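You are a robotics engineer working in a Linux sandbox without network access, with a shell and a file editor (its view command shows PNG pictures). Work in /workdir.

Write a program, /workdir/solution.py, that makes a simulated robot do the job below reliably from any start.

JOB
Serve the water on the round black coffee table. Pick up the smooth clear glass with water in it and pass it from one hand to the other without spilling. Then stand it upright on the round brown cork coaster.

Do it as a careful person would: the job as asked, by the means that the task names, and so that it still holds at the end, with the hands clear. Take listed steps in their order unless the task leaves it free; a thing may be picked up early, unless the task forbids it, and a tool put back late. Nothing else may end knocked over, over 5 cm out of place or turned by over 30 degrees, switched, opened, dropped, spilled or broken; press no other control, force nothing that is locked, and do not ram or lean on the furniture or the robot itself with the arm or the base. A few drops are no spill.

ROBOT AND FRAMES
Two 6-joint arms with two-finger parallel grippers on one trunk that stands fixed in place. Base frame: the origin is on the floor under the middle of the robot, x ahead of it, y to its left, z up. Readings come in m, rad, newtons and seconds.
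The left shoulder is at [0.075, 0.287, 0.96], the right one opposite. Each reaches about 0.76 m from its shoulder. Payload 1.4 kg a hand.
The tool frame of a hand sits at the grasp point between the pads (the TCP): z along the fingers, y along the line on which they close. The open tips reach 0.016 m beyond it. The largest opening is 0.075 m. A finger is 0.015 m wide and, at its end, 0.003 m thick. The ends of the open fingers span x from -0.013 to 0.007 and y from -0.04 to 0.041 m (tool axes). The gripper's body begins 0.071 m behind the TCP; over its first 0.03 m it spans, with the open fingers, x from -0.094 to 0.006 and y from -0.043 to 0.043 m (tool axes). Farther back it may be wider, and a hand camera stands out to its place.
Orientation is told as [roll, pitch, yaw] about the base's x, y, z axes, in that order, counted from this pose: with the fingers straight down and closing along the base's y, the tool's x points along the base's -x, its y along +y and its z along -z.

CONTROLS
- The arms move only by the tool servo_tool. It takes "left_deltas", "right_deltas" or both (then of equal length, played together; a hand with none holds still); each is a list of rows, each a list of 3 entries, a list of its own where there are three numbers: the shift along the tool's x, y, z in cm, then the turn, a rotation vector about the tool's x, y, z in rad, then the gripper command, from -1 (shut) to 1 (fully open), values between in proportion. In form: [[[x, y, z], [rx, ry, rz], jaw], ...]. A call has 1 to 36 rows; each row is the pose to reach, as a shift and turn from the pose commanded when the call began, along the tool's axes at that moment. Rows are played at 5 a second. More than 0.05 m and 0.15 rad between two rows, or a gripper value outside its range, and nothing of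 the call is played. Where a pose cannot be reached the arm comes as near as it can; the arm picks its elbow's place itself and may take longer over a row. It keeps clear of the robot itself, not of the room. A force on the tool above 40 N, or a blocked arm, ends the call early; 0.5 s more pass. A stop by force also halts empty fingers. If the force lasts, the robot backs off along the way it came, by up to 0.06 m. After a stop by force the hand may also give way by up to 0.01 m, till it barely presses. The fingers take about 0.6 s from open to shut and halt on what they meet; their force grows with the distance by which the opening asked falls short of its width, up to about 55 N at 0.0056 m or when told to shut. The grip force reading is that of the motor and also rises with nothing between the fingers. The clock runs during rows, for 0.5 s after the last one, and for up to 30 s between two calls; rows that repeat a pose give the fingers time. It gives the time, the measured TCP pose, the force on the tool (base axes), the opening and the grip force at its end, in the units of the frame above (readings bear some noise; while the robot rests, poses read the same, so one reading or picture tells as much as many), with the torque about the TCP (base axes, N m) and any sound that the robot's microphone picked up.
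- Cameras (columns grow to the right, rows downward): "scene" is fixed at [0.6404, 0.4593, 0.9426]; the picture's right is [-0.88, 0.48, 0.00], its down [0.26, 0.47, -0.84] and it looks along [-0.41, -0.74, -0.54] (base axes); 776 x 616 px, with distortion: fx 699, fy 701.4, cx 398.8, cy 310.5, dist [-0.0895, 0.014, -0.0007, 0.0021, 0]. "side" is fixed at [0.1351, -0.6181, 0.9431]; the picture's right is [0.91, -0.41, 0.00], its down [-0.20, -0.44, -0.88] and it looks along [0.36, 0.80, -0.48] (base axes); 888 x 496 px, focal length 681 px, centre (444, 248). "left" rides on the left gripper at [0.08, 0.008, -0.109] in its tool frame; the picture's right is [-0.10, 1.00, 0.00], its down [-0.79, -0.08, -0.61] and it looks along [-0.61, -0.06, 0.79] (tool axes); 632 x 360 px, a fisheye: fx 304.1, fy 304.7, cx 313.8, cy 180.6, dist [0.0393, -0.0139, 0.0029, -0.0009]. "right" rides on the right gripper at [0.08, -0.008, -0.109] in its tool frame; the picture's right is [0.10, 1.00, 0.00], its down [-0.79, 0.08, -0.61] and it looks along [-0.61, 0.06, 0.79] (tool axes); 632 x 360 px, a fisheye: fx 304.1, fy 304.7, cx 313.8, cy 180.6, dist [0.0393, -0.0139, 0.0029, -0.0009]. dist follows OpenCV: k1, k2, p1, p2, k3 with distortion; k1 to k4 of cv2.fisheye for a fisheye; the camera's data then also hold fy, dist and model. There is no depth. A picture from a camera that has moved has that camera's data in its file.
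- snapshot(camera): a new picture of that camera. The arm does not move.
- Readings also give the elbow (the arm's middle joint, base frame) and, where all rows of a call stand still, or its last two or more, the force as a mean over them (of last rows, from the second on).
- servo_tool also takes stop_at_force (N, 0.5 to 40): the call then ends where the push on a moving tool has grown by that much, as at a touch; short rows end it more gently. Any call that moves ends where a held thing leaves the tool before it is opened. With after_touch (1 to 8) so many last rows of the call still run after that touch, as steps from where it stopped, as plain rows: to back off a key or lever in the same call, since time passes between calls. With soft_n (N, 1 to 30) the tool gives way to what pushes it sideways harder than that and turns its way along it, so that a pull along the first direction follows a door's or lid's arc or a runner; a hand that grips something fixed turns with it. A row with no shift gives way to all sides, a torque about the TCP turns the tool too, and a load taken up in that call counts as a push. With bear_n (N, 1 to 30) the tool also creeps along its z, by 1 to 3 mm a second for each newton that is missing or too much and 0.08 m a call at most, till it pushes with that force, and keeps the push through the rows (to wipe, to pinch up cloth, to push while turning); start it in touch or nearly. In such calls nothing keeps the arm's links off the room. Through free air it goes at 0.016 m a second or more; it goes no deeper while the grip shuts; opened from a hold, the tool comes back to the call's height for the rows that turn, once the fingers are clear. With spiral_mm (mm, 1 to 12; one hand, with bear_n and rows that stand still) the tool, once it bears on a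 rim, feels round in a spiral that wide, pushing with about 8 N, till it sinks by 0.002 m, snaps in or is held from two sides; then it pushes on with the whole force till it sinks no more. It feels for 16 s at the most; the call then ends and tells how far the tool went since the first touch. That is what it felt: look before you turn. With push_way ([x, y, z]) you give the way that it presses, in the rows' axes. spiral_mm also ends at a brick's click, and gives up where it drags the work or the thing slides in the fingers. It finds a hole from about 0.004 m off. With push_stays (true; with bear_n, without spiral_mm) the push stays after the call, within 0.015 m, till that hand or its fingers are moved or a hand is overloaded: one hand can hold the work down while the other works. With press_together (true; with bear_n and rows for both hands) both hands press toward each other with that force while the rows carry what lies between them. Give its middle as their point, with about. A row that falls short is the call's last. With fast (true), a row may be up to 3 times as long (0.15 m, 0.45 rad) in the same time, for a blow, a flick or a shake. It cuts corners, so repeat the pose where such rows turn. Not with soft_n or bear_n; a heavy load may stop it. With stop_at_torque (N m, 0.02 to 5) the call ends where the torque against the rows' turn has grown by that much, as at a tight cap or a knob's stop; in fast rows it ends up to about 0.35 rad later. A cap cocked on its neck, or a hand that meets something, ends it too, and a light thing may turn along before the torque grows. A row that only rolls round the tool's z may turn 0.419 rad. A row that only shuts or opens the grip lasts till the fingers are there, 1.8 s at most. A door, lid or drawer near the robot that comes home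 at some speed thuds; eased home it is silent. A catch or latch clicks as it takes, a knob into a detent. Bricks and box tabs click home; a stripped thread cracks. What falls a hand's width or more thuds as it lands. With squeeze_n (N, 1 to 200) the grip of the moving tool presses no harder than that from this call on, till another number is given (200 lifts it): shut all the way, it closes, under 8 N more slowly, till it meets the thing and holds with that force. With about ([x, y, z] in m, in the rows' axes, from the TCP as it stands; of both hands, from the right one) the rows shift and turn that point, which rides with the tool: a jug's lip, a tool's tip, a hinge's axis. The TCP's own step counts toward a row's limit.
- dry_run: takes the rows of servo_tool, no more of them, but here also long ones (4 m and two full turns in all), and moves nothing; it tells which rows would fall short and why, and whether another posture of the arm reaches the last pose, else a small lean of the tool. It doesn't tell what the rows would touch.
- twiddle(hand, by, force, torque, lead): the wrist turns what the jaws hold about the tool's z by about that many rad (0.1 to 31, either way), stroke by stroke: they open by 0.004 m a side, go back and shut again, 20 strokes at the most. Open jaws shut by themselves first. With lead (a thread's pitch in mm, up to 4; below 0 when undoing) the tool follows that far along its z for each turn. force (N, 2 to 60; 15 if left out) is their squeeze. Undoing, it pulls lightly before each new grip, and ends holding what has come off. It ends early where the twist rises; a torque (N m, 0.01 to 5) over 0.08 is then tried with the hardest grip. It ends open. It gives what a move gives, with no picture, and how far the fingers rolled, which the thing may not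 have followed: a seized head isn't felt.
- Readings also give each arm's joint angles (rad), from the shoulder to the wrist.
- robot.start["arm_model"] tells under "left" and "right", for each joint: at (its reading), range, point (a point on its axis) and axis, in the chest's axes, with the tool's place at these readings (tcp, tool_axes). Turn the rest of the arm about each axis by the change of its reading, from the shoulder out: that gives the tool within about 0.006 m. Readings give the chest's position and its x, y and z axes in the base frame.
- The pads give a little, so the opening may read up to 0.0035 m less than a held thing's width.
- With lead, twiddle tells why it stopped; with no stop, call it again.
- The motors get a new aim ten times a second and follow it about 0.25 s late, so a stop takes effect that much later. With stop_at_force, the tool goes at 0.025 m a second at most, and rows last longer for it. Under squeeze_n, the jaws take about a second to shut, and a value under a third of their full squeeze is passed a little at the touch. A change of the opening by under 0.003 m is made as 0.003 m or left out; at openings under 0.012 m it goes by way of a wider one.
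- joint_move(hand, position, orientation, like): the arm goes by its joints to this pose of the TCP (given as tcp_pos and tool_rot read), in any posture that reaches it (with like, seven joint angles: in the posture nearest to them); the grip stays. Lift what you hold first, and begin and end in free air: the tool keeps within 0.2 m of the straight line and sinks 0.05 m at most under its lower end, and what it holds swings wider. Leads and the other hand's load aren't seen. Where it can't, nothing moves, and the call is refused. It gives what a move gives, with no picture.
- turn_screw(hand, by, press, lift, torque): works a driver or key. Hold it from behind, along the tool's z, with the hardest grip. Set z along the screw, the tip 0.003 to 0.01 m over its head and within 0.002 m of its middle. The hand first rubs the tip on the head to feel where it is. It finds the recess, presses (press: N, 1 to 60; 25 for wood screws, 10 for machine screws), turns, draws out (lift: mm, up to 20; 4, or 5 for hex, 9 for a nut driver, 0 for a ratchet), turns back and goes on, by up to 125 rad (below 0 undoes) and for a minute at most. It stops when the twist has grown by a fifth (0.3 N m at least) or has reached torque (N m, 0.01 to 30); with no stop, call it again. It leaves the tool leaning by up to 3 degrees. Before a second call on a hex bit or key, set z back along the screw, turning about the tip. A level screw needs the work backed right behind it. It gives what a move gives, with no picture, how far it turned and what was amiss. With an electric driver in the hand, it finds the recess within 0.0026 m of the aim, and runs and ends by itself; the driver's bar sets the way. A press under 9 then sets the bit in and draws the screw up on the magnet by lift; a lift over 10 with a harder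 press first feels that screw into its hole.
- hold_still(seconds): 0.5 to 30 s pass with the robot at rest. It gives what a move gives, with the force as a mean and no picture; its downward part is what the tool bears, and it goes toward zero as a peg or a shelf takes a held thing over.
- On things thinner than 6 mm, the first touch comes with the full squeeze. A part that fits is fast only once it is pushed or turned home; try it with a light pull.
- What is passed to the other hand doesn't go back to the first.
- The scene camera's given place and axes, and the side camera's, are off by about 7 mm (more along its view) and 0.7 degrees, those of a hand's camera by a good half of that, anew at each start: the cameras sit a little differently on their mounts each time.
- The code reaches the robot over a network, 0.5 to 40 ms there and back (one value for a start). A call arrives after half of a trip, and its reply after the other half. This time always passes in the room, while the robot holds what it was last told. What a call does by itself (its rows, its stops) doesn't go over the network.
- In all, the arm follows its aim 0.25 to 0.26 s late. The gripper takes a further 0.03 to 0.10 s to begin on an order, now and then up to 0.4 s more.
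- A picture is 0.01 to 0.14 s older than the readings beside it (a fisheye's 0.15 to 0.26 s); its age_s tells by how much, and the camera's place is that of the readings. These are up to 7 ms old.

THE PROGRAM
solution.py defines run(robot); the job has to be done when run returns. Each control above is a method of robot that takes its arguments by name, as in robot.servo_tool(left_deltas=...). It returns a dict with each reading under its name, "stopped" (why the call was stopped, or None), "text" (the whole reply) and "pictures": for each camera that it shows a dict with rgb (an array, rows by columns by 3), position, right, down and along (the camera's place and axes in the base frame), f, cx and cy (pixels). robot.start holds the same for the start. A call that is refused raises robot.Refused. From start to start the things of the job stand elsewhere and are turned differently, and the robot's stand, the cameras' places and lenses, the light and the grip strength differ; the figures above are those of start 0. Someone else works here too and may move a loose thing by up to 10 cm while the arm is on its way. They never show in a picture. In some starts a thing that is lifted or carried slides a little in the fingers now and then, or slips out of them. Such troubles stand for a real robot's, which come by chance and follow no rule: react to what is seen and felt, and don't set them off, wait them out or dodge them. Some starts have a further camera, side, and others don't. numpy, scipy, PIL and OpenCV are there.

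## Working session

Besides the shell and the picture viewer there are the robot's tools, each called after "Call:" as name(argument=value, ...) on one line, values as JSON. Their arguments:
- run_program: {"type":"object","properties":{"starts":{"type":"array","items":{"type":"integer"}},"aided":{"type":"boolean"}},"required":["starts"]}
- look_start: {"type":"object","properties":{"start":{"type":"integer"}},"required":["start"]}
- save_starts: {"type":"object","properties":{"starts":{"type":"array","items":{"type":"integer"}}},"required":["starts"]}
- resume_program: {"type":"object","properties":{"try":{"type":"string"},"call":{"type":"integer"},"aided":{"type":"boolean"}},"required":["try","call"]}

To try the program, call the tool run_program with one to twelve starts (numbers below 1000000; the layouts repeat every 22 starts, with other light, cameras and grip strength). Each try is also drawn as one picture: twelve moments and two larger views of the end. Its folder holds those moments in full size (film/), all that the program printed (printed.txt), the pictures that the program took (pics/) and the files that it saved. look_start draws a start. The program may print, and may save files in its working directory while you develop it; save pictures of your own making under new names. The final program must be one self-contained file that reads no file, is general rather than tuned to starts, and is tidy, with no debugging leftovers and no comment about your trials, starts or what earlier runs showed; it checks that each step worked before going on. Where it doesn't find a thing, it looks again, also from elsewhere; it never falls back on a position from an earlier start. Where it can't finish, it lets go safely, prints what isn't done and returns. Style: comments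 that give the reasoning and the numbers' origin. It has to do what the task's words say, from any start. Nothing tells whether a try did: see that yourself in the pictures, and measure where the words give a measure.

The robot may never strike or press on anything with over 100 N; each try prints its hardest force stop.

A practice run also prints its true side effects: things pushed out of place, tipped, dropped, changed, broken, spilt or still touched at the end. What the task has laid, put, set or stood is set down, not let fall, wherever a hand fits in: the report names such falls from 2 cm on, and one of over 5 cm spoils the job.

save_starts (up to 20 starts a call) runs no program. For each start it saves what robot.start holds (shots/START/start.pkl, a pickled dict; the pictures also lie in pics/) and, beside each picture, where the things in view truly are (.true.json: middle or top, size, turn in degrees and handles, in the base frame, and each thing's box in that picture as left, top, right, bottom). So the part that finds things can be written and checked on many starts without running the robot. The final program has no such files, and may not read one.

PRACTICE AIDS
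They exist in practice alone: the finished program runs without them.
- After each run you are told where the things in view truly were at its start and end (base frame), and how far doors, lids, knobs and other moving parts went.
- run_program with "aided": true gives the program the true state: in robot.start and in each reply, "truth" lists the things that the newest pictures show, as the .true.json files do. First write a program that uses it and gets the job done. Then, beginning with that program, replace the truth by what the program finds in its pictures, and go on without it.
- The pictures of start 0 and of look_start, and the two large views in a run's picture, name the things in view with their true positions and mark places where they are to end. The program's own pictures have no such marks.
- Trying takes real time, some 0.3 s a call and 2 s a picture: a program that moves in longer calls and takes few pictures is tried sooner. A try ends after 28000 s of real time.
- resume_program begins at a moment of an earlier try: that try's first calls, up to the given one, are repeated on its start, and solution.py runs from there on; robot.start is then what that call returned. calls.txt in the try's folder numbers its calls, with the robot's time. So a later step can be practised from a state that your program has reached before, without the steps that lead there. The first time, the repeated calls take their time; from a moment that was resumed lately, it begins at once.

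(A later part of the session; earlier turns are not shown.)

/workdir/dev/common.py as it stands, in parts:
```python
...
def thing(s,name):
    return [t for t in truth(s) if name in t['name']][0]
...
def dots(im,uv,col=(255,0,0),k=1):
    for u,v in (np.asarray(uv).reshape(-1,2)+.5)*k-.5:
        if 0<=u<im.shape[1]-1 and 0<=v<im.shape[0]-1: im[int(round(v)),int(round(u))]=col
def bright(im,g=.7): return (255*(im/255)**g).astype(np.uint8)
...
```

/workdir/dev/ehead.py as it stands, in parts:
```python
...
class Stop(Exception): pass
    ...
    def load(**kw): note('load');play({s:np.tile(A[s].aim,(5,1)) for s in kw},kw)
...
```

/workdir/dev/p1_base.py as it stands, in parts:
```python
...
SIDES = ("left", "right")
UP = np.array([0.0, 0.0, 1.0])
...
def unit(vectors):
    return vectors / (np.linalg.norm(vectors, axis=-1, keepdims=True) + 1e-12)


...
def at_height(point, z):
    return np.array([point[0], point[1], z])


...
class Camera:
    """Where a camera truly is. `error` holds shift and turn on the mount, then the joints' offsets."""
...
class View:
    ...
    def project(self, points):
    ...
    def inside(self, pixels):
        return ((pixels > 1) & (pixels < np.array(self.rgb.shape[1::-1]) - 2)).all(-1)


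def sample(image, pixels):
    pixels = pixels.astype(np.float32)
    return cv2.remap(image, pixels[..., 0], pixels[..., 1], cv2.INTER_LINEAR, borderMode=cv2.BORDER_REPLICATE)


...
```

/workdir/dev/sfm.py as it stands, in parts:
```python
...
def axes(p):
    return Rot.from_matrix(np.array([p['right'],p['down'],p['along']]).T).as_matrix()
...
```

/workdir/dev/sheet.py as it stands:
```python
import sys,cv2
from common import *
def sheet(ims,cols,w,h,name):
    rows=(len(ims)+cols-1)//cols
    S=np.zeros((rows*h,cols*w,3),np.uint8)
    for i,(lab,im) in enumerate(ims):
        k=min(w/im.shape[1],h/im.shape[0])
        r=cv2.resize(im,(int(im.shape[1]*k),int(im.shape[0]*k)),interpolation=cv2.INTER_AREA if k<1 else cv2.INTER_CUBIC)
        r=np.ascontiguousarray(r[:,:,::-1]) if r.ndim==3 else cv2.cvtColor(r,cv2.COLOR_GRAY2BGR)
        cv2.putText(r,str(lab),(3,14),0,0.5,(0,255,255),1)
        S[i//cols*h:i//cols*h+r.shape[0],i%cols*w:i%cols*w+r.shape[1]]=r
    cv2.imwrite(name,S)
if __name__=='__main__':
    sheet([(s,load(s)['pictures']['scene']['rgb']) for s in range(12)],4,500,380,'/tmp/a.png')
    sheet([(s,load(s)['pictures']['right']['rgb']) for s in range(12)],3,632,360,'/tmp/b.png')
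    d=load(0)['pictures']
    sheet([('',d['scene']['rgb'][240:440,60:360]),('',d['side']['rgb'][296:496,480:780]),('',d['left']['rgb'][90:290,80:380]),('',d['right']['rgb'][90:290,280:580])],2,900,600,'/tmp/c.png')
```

View /workdir/runs/011_start105/film.png

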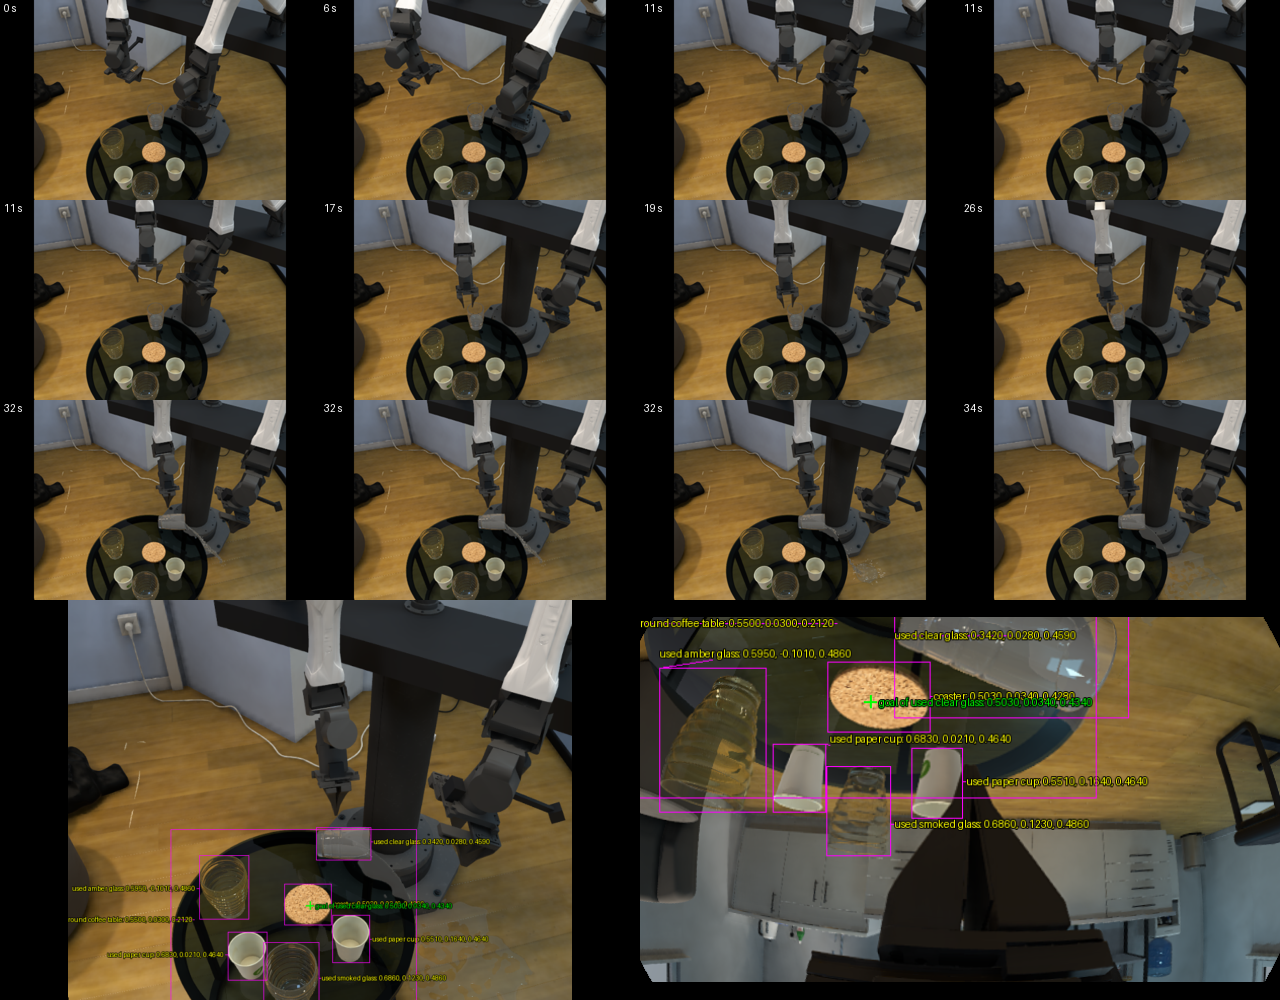

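```bash
cd /workdir/dev
cat > p3_fit.py <<'EOF'


PROFILE = np.array([(0, 0.0358), (0.012, 0.0365), (0.03, 0.0365), (0.068, 0.034), (0.1, 0.031), (0.116, 0.029)])
RIM_RADIUS = 0.0347


def edge_field(view):
    """Per pixel, the direction across the local edge as a doubled angle; faint and strong edges count nearly alike."""
    image = cv2.GaussianBlur(np.log(view.rgb + 20), (0, 0), 1.0)
    down, right = np.gradient(image, axis=(0, 1))
    field = np.dstack([(right ** 2 - down ** 2).sum(-1), (2 * right * down).sum(-1)])
    field /= np.linalg.norm(field, axis=-1, keepdims=True) + EDGE0
    down, right = np.gradient(cv2.GaussianBlur(image[..., 1] + image[..., 2], (0, 0), 1.3))
    (dd, dr), rr = np.gradient(down), np.gradient(right, axis=1)
    ridges = np.dstack([dd - rr, -2 * dr]) * (dd + rr < 0)[..., None]
    return field, ridges / (np.linalg.norm(ridges, axis=-1, keepdims=True) + RIDGE0)

EDGE0=1e-3;RIDGE0=.01
def agreement(view, field, lines):
    pixels = view.project(lines)
    x, y = np.moveaxis(unit(np.diff(pixels, axis=1)), -1, 0)
    middles = (pixels[:, 1:] + pixels[:, :-1]) / 2
    found = sample(field, middles)
    return ((found[..., 0] * (y * y - x * x) - found[..., 1] * 2 * x * y) * view.inside(middles)).mean(1)


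def glass_lines(eye, rim, axis):
    rim, axis = rim[:, None], axis[:, None]
    height = np.sum((eye - rim) * axis, -1, keepdims=True)
    toward = eye - rim - height * axis
    distance = np.linalg.norm(toward, axis=-1, keepdims=True)
    toward = toward / distance
    across = np.cross(axis, toward)
    def at(depth, radius, angle):
        return rim - depth * axis + radius * (np.cos(angle) * toward + np.sin(angle) * across)
    depth = np.linspace(0.002, 0.112, 15)[:, None]
    radius = np.interp(depth, *PROFILE.T)
    taper = -np.gradient(radius, depth[:, 0], axis=0)
    angle = np.arccos(np.clip((radius + taper * (height + depth)) / distance, -1, 1))
    return (at(0, RIM_RADIUS, np.linspace(-np.pi, np.pi, 41)[:, None]), at(depth, radius, angle), at(depth, radius, -angle),
            at(*PROFILE[-1], np.linspace(-1.1, 1.1, 9)[:, None]))


def fit_glass(views, rim, axis, low, high, tilt):
    rng = np.random.default_rng(0)
    low, high = np.r_[rim + low, axis[:2] - tilt], np.r_[rim + high, axis[:2] + tilt]
    fields = [edge_field(view) for view in views]
    def poses(x): return x[..., :3], unit(np.insert(x[..., 3:], 2, 1.0, axis=-1))
    def score(x):
        total = 0
        for view, (edges, ridges) in zip(views, blurred):
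            ring, one, other, foot = glass_lines(view.position, *poses(x))
            total += .5 * agreement(view, ridges, ring) + .2 * agreement(view, edges, one) + .2 * agreement(view, edges, other) + .1 * agreement(view, edges, foot)
        return total / len(views)
    x = rng.uniform(low, high, (3000, 5))
    for blur, count in ((3.5, 200), (2.0, 100), (0.8, 50)):
        blurred = [[cv2.GaussianBlur(f, (0, 0), blur) for f in pair] for pair in fields]
        scores = score(x)
        best = np.argsort(-scores)[:count]
        x, scores = x[best], scores[best]
        for _ in range(15):
            a, b = x[rng.integers(count, size=(2, count))]
            leaders = x[np.argsort(-scores)[rng.integers(count // 5, size=count)]]
            tried = np.clip(x + rng.uniform(0.2, 0.9, (count, 1)) * (leaders - x + a - b), low, high)
            new = score(tried)
            x[new > scores] = tried[new > scores]
            scores = np.maximum(new, scores)
    return *poses(x[scores.argmax()]), scores.max()
EOF
cat p1_base.py p2_rims.py p3_fit.py > lib.py
cat > t_fit.py <<'EOF'
import sys,time
from sheet import *;import lib;from lib import *
np.set_printoptions(formatter={'float':'{:5.1f}'.format},linewidth=190)
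def closeups(r,tags=('hover','down','lift','over','set','end')):
    L=pickle.load(open(f'../runs/{r}/log.pkl','rb'));st=L[0][2];cams={c:Camera(st,c) for c in st['pictures']};tag=''
    for m,kw,d,t in L:
        if m=='servo_tool': last=d
        if m=='note' and not kw: tag=t
        if m=='note' and t=='found':
            off=at_height(kw['C']-thing(int(r.split('start')[1])%22,'coaster')['centre'],0)
            for c in cams: cams[c].error=kw['errs'][c]
        if m=='snapshot' and tag in tags and kw['camera'] in SIDES:
            g=[x for x in d['truth'] if 'clear' in x['name']][0]
            yield tag,View(cams[kw['camera']],d['pictures'][kw['camera']],last),g['centre']+off,g['tilt']
if __name__=='__main__':
    rng=np.random.default_rng(1);ims=[]
    for r in sys.argv[1:]:
        out=r[:3]+r[9:]
        for tag,v,c,tilt in closeups(r,('hover','lift','over','end')):
            t=time.process_time();guess=c+.059*UP+rng.uniform([-.008,-.008,-.005],[.008,.008,.035])
            rim,ax,s=fit_glass([v],guess,UP,np.array([-.02,-.02,-.05]),np.array([.02,.02,.012]),.22)
            out+=' | %s %4.1f/%d %.2f'%(1000*(rim-.059*ax-c),np.degrees(np.arccos(ax[2])),tilt,s)
            im=bright(v.data['rgb'])
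            for l in glass_lines(v.position,rim[None],ax[None]): dots(im,v.project(l))
            ims.append((r[9:]+tag,im[:300,150:500]))
        print(out,'%.2fs'%(time.process_time()-t))
    sheet(ims[:24],6,350,300,'/tmp/a.png')
EOF
python t_fit.py 010_start{102,104,105,107,108,110,3} 011_start{102,108,3} 009_start{100,102,104,105,107,108,109,110,3}
```

```text
010102 | [  2.6  -1.6   1.5]  0.5/0 0.66 | [  5.5  -0.0   5.7]  3.6/4 0.62 | [  1.9   1.2   2.9]  2.2/2 0.61 | [  3.6   0.8   4.0]  0.9/0 0.65 0.29s
010104 | [  4.4  -2.6  -6.3]  1.1/0 0.74 | [  7.2  -1.7   4.6]  3.4/4 0.73 | [  3.8   0.2   2.6]  4.0/4 0.73 | [  9.5   0.1   1.2]  1.5/0 0.61 0.17s
010105 | [ -1.4  -5.3   2.1]  1.4/0 0.61 | [ -0.4  -2.2   2.7]  5.4/5 0.68 | [ -2.1  -2.6   1.5]  2.1/2 0.67 | [ -2.4  -3.0   3.4]  0.7/0 0.63 0.22s
010107 | [  2.4   1.7   6.2]  0.8/0 0.68 | [  6.8   5.3   7.0]  5.9/6 0.68 | [  6.3   1.6   4.4]  4.9/5 0.68 | [  1.6  -1.1   7.5]  1.2/0 0.69 0.25s
010108 | [ -0.8   1.1   5.3]  0.9/0 0.67 | [  0.2   2.2   6.8]  4.8/5 0.72 | [  1.7  -0.1   5.7]  9.0/9 0.72 | [ -0.1   0.9   5.5]  0.3/0 0.69 0.26s
010110 | [ -4.7  -3.3  -0.2]  0.3/0 0.73 | [ -3.2  -2.9   1.9]  5.1/5 0.68 | [ -3.7  -3.8   1.0]  5.3/5 0.67 | [ -2.2  -3.9   0.6]  0.2/0 0.66 0.26s
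0103 | [ -3.8  -4.2   1.3]  0.9/0 0.73 | [ -3.0  -2.7   2.0]  4.2/4 0.71 | [ -5.3  -1.6   0.4]  3.6/3 0.65 | [ -1.6  -0.2   1.1]  0.6/0 0.79 0.23s
011102 | [  2.5   1.5   4.0]  0.2/0 0.58 | [  3.1  12.0   3.4]  1.7/5 0.52 | [  3.1   3.2   3.8]  0.7/0 0.56 | [  2.0   0.3   3.1]  0.3/0 0.66 0.24s
011108 | [  1.1  -1.3   5.4]  0.4/0 0.61 | [  2.8  -0.1   6.3]  3.6/4 0.63 | [  1.8  -0.7   6.0]  6.8/6 0.69 | [  0.5  -1.4   5.6]  0.9/0 0.61 0.25s
0113 | [ -0.2  -4.0   1.1]  0.8/0 0.65 | [ -1.7  -3.6   3.7]  4.4/4 0.60 | [ -1.0  -3.1   2.3]  4.8/4 0.63 | [ -1.7  -2.8   1.8]  0.5/0 0.66 0.24s
009100 | [ -2.5   1.9   2.5]  0.9/0 0.48 | [ -1.8  -1.7   1.2]  1.3/2 0.47 | [ -3.3  -1.7   0.7]  1.1/0 0.55 | [  0.2   2.8   4.0]  0.8/0 0.49 0.21s
009102 | [  3.2   3.5   5.5]  2.8/0 0.41 | [  7.1   9.2  12.5]  5.8/2 0.49 0.26s
009104 | [  6.8   2.0   5.7]  1.7/0 0.45 | [  7.7   2.2  10.0]  3.3/1 0.47 | [  9.3   5.3  16.3]  5.6/0 0.50 | [  0.7  -1.3   3.5]  1.9/0 0.44 0.25s
009105 | [ -0.7   2.5   4.3]  7.1/0 0.44 | [ -0.8   7.8  11.2]  5.3/1 0.52 | [  0.1  10.8  11.6]  7.7/4 0.50 | [  0.8  -3.1   2.2]  1.1/0 0.48 0.33s
009107 | [ 11.2  15.3  14.7]  1.2/0 0.37 | [  5.8   8.4  18.4]  9.0/2 0.42 0.50s
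009108 | [  1.3   1.2   2.4]  1.6/0 0.43 | [  2.0  -2.6  21.0] 15.4/6 0.30 | [  0.4   5.2   8.4] 14.5/4 0.29 | [  7.1   8.1  10.2]  7.0/0 0.37 0.24s
009109 | [ 12.2   9.5  10.9]  1.0/0 0.43 | [ 14.8  10.2  12.2]  1.7/1 0.49 | [  8.8   6.3  12.6]  2.3/1 0.51 | [  7.3   4.0   7.0]  2.2/0 0.43 0.24s
009110 | [ -0.5   5.4   7.2]  0.8/0 0.39 | [ -5.9  -7.7   1.5]  4.1/1 0.44 | [ -1.2   2.7   6.9]  5.4/5 0.43 | [ -0.6   1.8   4.4]  4.0/0 0.32 0.23s
0093 | [ -2.4  -2.1   3.8]  2.7/0 0.39 | [  1.8   6.8  10.1]  2.5/1 0.44 0.23s
```

View /tmp/a.png

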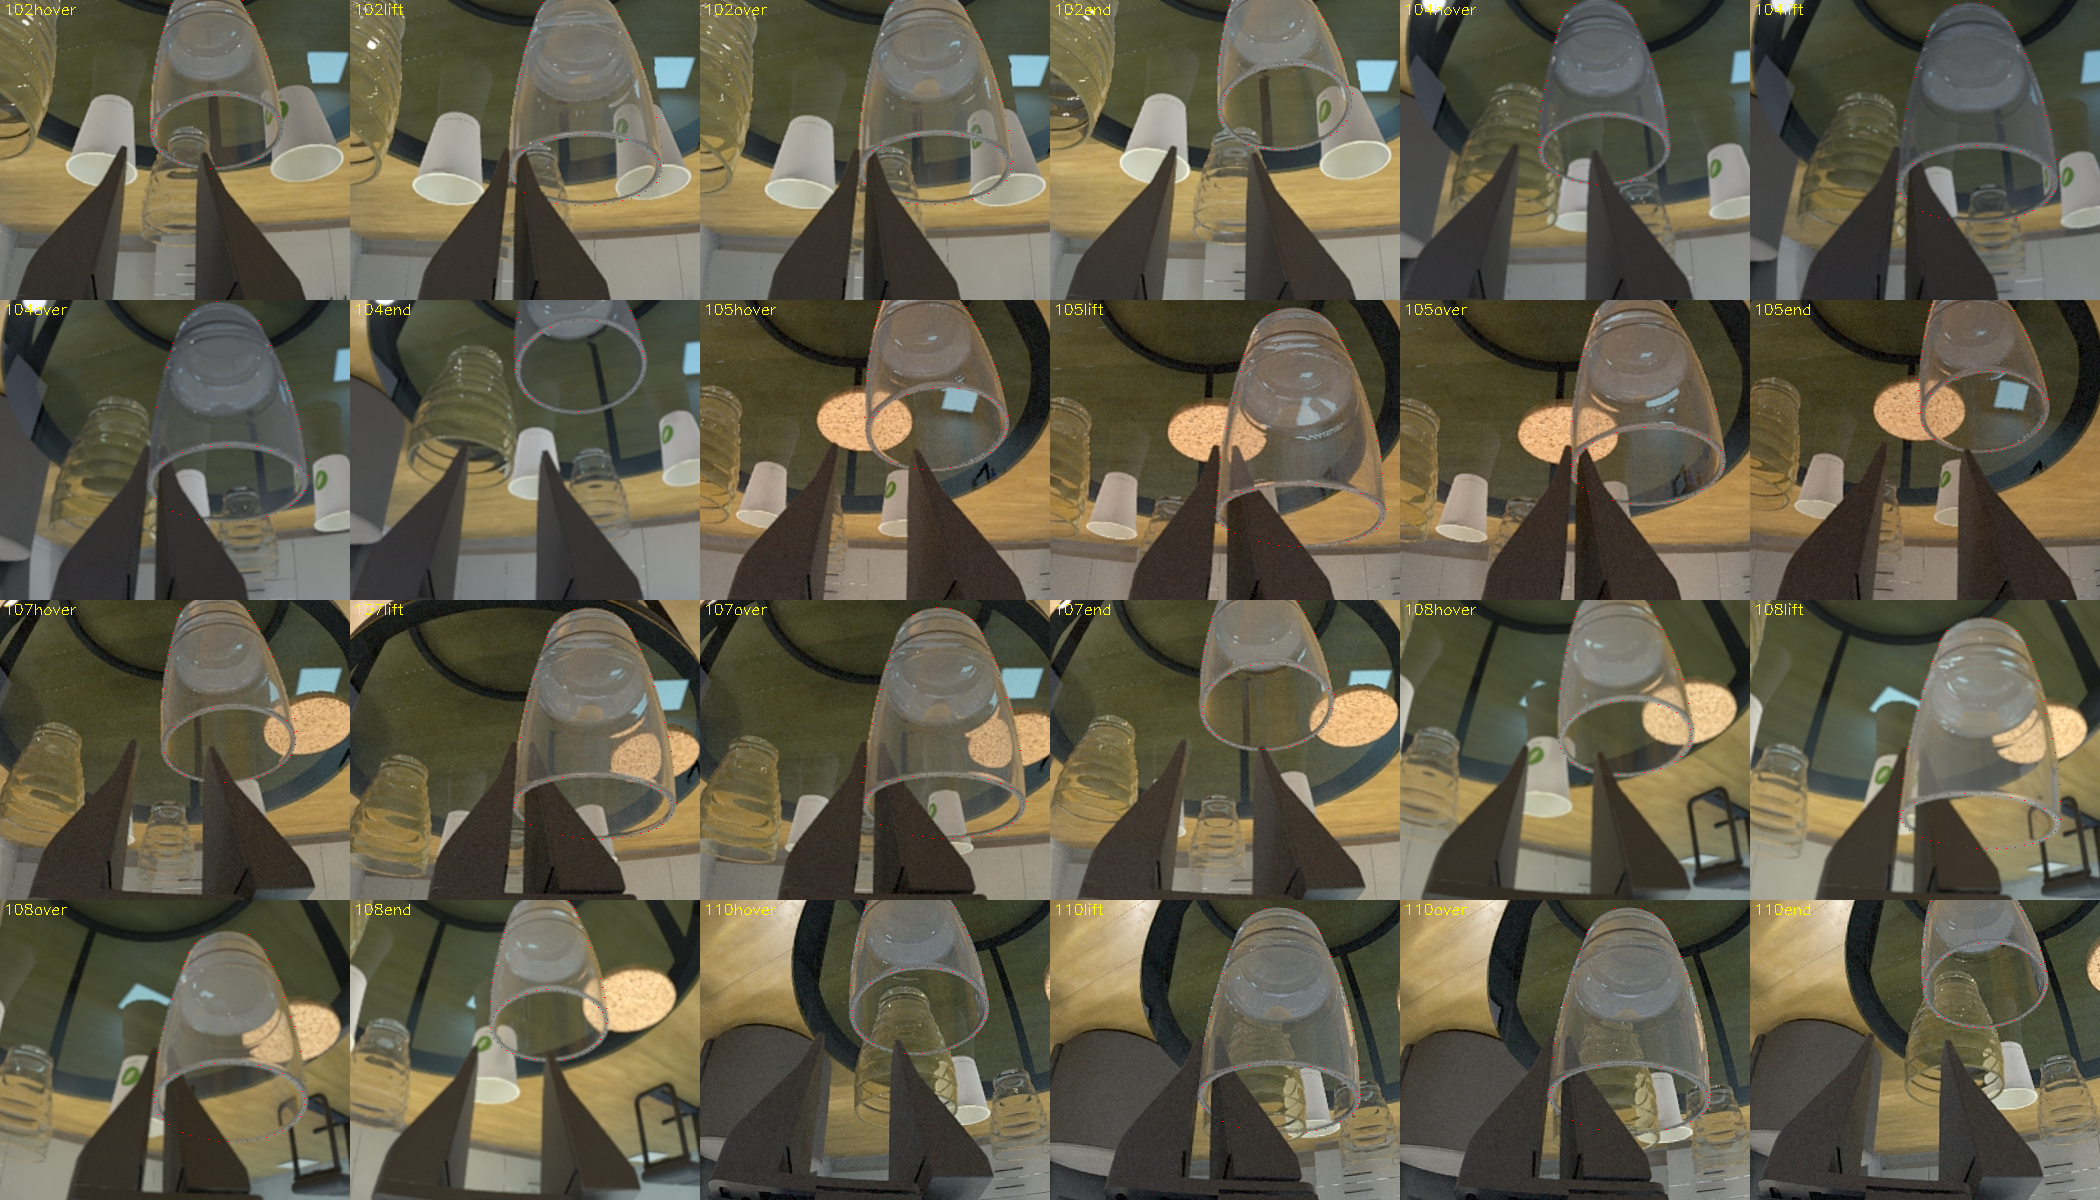

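```bash
cd /workdir/dev; cat > t_fit2.py <<'EOF'
from t_fit import *
for r in sys.argv[1:]:
    S=list(closeups(r,('survey',)));L=pickle.load(open(f'../runs/{r}/log.pkl','rb'))
EOF
python - <<'EOF'
import re
s=open('/workdir/dev/t_fit.py').read()
s=s.replace("""    for m,kw,d,t in L:
        if m=='servo_tool': last=d
        if m=='note' and not kw: tag=t
        if m=='note' and t=='found':""","""    for m,kw,d,t in [x for x in L if x[3]=='found']+L:
        if m=='servo_tool': last=d
        if m=='note' and not kw: tag=t
        if m=='note' and t=='found':""")
open('/workdir/dev/t_fit.py','w').write(s)
EOF
cat > t_fit2.py <<'EOF'
from t_fit import *
acc=[];ring=[]
for r in sys.argv[1:]:
    S=[x for x in closeups(r,('survey','end','set')) if x[1].camera.name=='right'];c=S[0][2];out=r
    for V in ([x[1] for x in S[:4]],*[[x[1]] for x in S[2:4]]):
        rim,ax,s=fit_glass(V,c+.059*UP,UP,-np.full(3,.012),np.full(3,.012),.0);out+=' | %s %.2f'%(1000*(rim-.059*ax-c),s)
    for tag,v,c,t in S[4:]:
        rim,ax,s=fit_glass([v],c+.059*UP,UP,-np.full(3,.012),np.full(3,.012),.0);out+=' | %s %.2f'%(1000*(rim-.059*ax-c),s)
        if t==0:
            E,Rg=edge_field(v);P=lib.PROFILE.copy();row=[]
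            for dr in np.arange(-4,3.1,.5):
                lib.PROFILE=P+[0,dr/1000];_,a,b,f=glass_lines(v.position,rim[None],ax[None])
                row.append([agreement(v,E,a[:,i:i+2])[0]+agreement(v,E,b[:,i:i+2])[0] for i in range(14)]+[2*agreement(v,E,f)[0]])
            lib.PROFILE=P;acc.append(row)
    print(out)
print((50*np.mean(acc,0)).round().astype(int))
EOF
python t_fit2.py 010_start{102,104,105,107,108,110,3} 011_start{102,108,3}
```

```text
010_start102 | [  1.9   2.6  -1.5] 0.60 | [  1.5  -0.3   3.1] 0.65 | [ -6.5  -0.2   4.8] 0.59 | [  2.6   1.5   2.2] 0.58 | [  4.4   1.9   3.4] 0.63
010_start104 | [  3.1   1.0  -1.6] 0.64 | [  1.4  -2.4   2.6] 0.75 | [ -6.3  -0.5   3.4] 0.59 | [  4.2  -0.2   1.4] 0.65 | [ 10.9   1.8   0.5] 0.58
010_start105 | [ -0.1  -1.0  -0.7] 0.63 | [  0.1  -1.8   0.3] 0.55 | [  1.0  -1.1   2.2] 0.46 | [ -2.4  -1.2   1.6] 0.64 | [ -1.6  -1.7   2.5] 0.61
010_start107 | [ -5.6  -4.6   3.7] 0.52 | [  5.6   3.7   5.8] 0.48 | [ -5.5  -3.2   3.1] 0.82 | [ 11.4   4.1   2.1] 0.67 | [  3.0   0.2   6.6] 0.66
010_start108 | [  0.1  -0.6  -0.1] 0.69 | [  0.0  -3.4   2.1] 0.71 | [ -4.8  -2.4   3.4] 0.78 | [  1.6   2.8   0.6] 0.48 | [  0.1   1.0   5.2] 0.69
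010_start110 | [ -2.8   0.1  -2.4] 0.41 | [  6.0   5.6 -12.0] 0.07 | [ -2.2   0.9  -2.5] 0.67 | [ -4.4  -4.0  -0.1] 0.70 | [ -2.1  -4.0   0.7] 0.66
010_start3 | [ -0.2  -0.3  -2.1] 0.63 | [  0.8  -2.3   0.8] 0.37 | [ -2.3   0.2   0.2] 0.76 | [ -0.3   1.3  -3.9] 0.50 | [ -0.8   0.5  -0.0] 0.75
011_start102 | [  1.5   1.9  -0.6] 0.61 | [  2.1  -0.9   2.7] 0.64 | [ -5.0  -0.1   3.9] 0.60 | [  3.1   3.4   1.0] 0.51 | [  2.1   0.3   3.1] 0.65
011_start108 | [ -0.4  -1.2   0.5] 0.69 | [  0.1  -3.1   2.5] 0.71 | [ -4.5  -2.6   3.7] 0.79 | [  1.5  -0.5   4.2] 0.61 | [ -0.1  -2.2   6.0] 0.59
011_start3 | [ -0.3  -0.3  -1.2] 0.64 | [ -0.8  -3.3   0.1] 0.38 | [ -1.4   0.7   0.2] 0.75 | [ -2.5  -3.7   0.6] 0.49 | [ -1.4  -2.3   1.6] 0.65
[[ 32  34  60  44  43  46  50  45  39  21  19  21  15  11  24]
 [ 35  41  56  47  40  46  50  47  37  15  22  15  16  15  23]
 [ 42  44  50  51  42  46  44  40  34  17  28  14  20  15  23]
 [ 40  46  42  44  46  46  40  35  35  23  38  20  29  10  27]
 [ 33  57  47  44  43  45  42  34  38  23  44  26  38  16  30]
 [ 50  66  56  50  41  43  39  31  37  26  45  36  46  38  36]
 [ 63  74  63  52  56  48  45  36  37  36  51  54  56  54  41]
 [ 75  90  77  74  63  60  56  56  53  53  66  69  65  59  42]
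 [ 82  90  90  89  80  74  73  73  75  74  79  75  66  60  42]
 [ 73  82  92  91  89  88  85  85  83  81  81  73  63  56  36]
 [ 53  70  81  88  89  92  90  87  86  83  76  70  57  42  29]
 [ 33  41  57  73  80  89  88  86  84  81  67  58  39  19  17]
 [ 10  16  25  39  53  73  75  73  70  68  50  36  16   8   7]
 [ -3   7   5   9  16  41  41  42  41  42  26   8  -2   0   2]
 [  6   6  -5  -2  -8  11  13   7  15  15   9  -6 -13  -8  -1]]
```

```bash
cd /workdir/dev; cat > t_cube.py <<'EOF'
from t_fit import *
ims=[]
for r in sys.argv[1:]:
    L=pickle.load(open(f'../runs/{r}/log.pkl','rb'));st=L[0][2];cams={c:Camera(st,c) for c in st['pictures']};tag=''
    for m,kw,d,t in [x for x in L if x[3]=='found']+L:
        if m=='servo_tool': last=d
        if m=='note' and not kw: tag=t
        if m=='note' and t=='found':
            for c in cams: cams[c].error=kw['errs'][c]
        if m=='snapshot' and tag=='hover':
            v=View(cams[kw['camera']],d['pictures'][kw['camera']],last)
            if kw['camera']=='right': h=v;continue
            k=3;im=cv2.resize(bright(v.data['rgb'],.55),None,fx=k,fy=k,interpolation=cv2.INTER_CUBIC)
            P=np.array(list(itertools.product((-.0125,.0125),(-.0125,.0125),(-.025,0))));uv=((v.project(h.position+P@h.axes.T)+.5)*k).astype(int)
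            for i in range(8):
                for b in (1,2,4):
                    if not i&b: cv2.line(im,tuple(uv[i]),tuple(uv[i|b]),(255,0,0),1)
            c=((v.project((h.position+h.tcp)/2+.04*UP))*k).astype(int);im=np.pad(im,((400,400),(400,400),(0,0)))
            ims.append((r,im[c[1]+50:c[1]+750,c[0]+70:c[0]+730]))
sheet([i for i in ims if i[1].size],3,660,700,'/tmp/a.png')
EOF
python t_cube.py 009_start{100,102,105,108,109,3}
```

```text
(no output)
```

View /tmp/a.png

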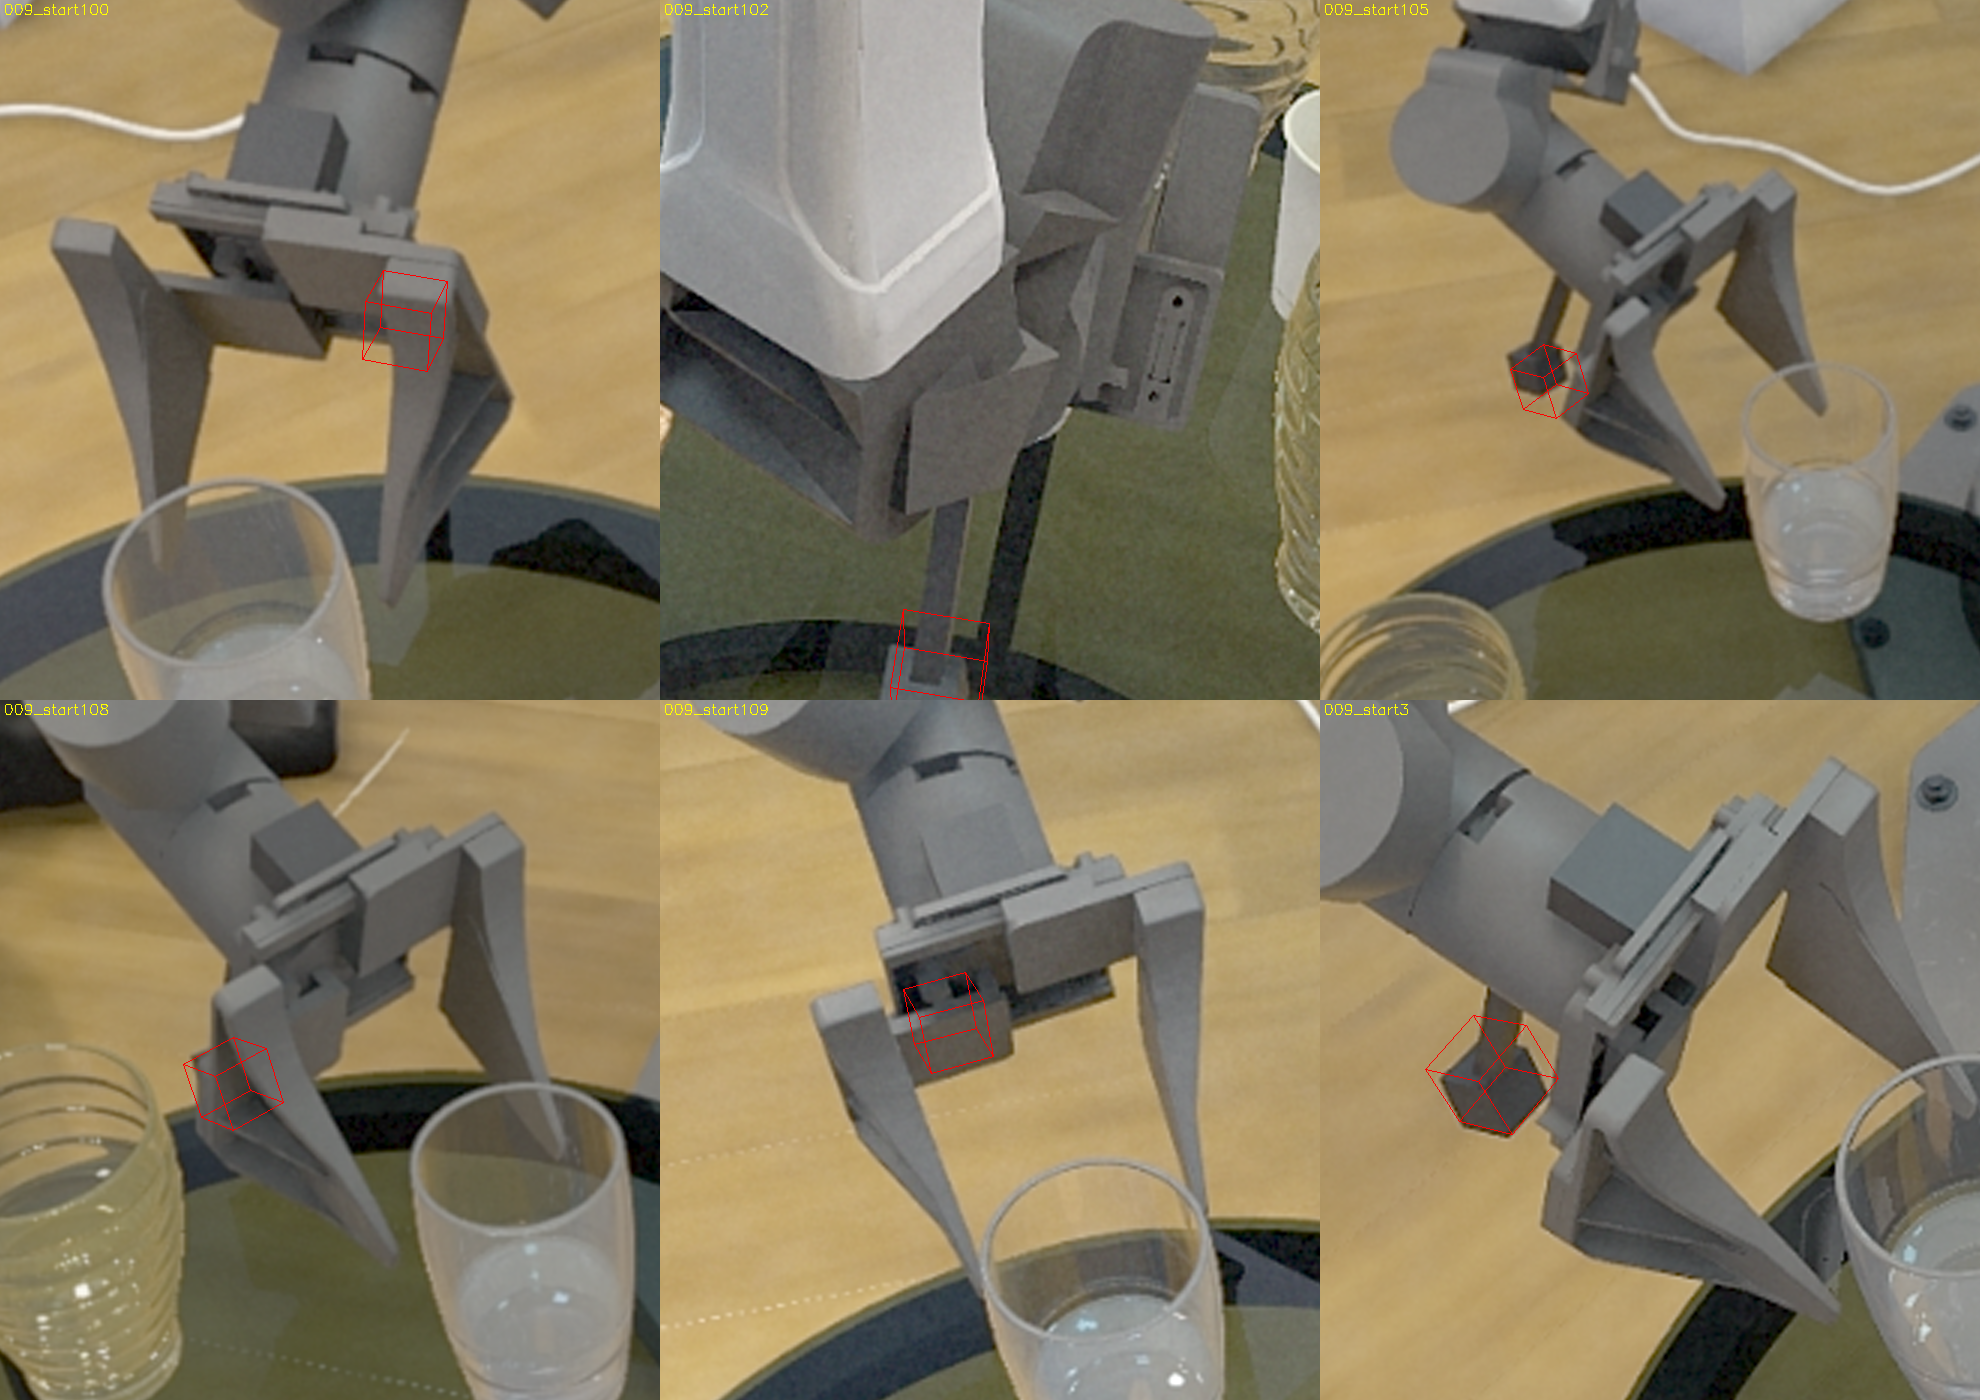

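```bash
cd /workdir; ls dev runs; wc -l dev/*.py
```

```text
dev:
an1.py
an2.py
an3.py
an4.py
common.py
e1.py
e2.py
e3.py
e4.py
e5.py
e6.py
e7.py
e8.py
ehead.py
explib.py
fit_err.py
fit_finger.py
kin.py
lib.py
p1_base.py
p2_rims.py
p3_fit.py
sfm.py
sheet.py
shows.py
shows2.py
t_cal.py
t_cube.py
t_fit.py
t_fit2.py
t_rim.py
wrap.py

runs:
003_start0
004_start0
005_start0
005_start10
005_start14
005_start17
005_start3
005_start4
006_start0
006_start2
006_start3
006_start5
006_start6
006_start8
007_start0
007_start6
008_start100
008_start101
008_start102
008_start103
008_start104
008_start105
008_start106
008_start107
008_start108
008_start109
008_start110
008_start3
009_start100
009_start102
009_start103
009_start104
009_start105
009_start107
009_start108
009_start109
009_start110
009_start3
010_start102
010_start104
010_start105
010_start107
010_start108
010_start110
010_start3
011_start102
011_start105
011_start108
011_start110
011_start3
   15 dev/an1.py
   20 dev/an2.py
   21 dev/an3.py
   16 dev/an4.py
   35 dev/common.py
   20 dev/e1.py
   45 dev/e2.py
   12 dev/e3.py
   62 dev/e4.py
   56 dev/e5.py
   85 dev/e6.py
   11 dev/e7.py
   15 dev/e8.py
   62 dev/ehead.py
   25 dev/explib.py
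   16 dev/fit_err.py
   46 dev/fit_finger.py
   28 dev/kin.py
  423 dev/lib.py
  327 dev/p1_base.py
   28 dev/p2_rims.py
   68 dev/p3_fit.py
   86 dev/sfm.py
   17 dev/sheet.py
    7 dev/shows.py
   10 dev/shows2.py
   23 dev/t_cal.py
   20 dev/t_cube.py
   27 dev/t_fit.py
   16 dev/t_fit2.py
   25 dev/t_rim.py
   21 dev/wrap.py
 1688 total
```

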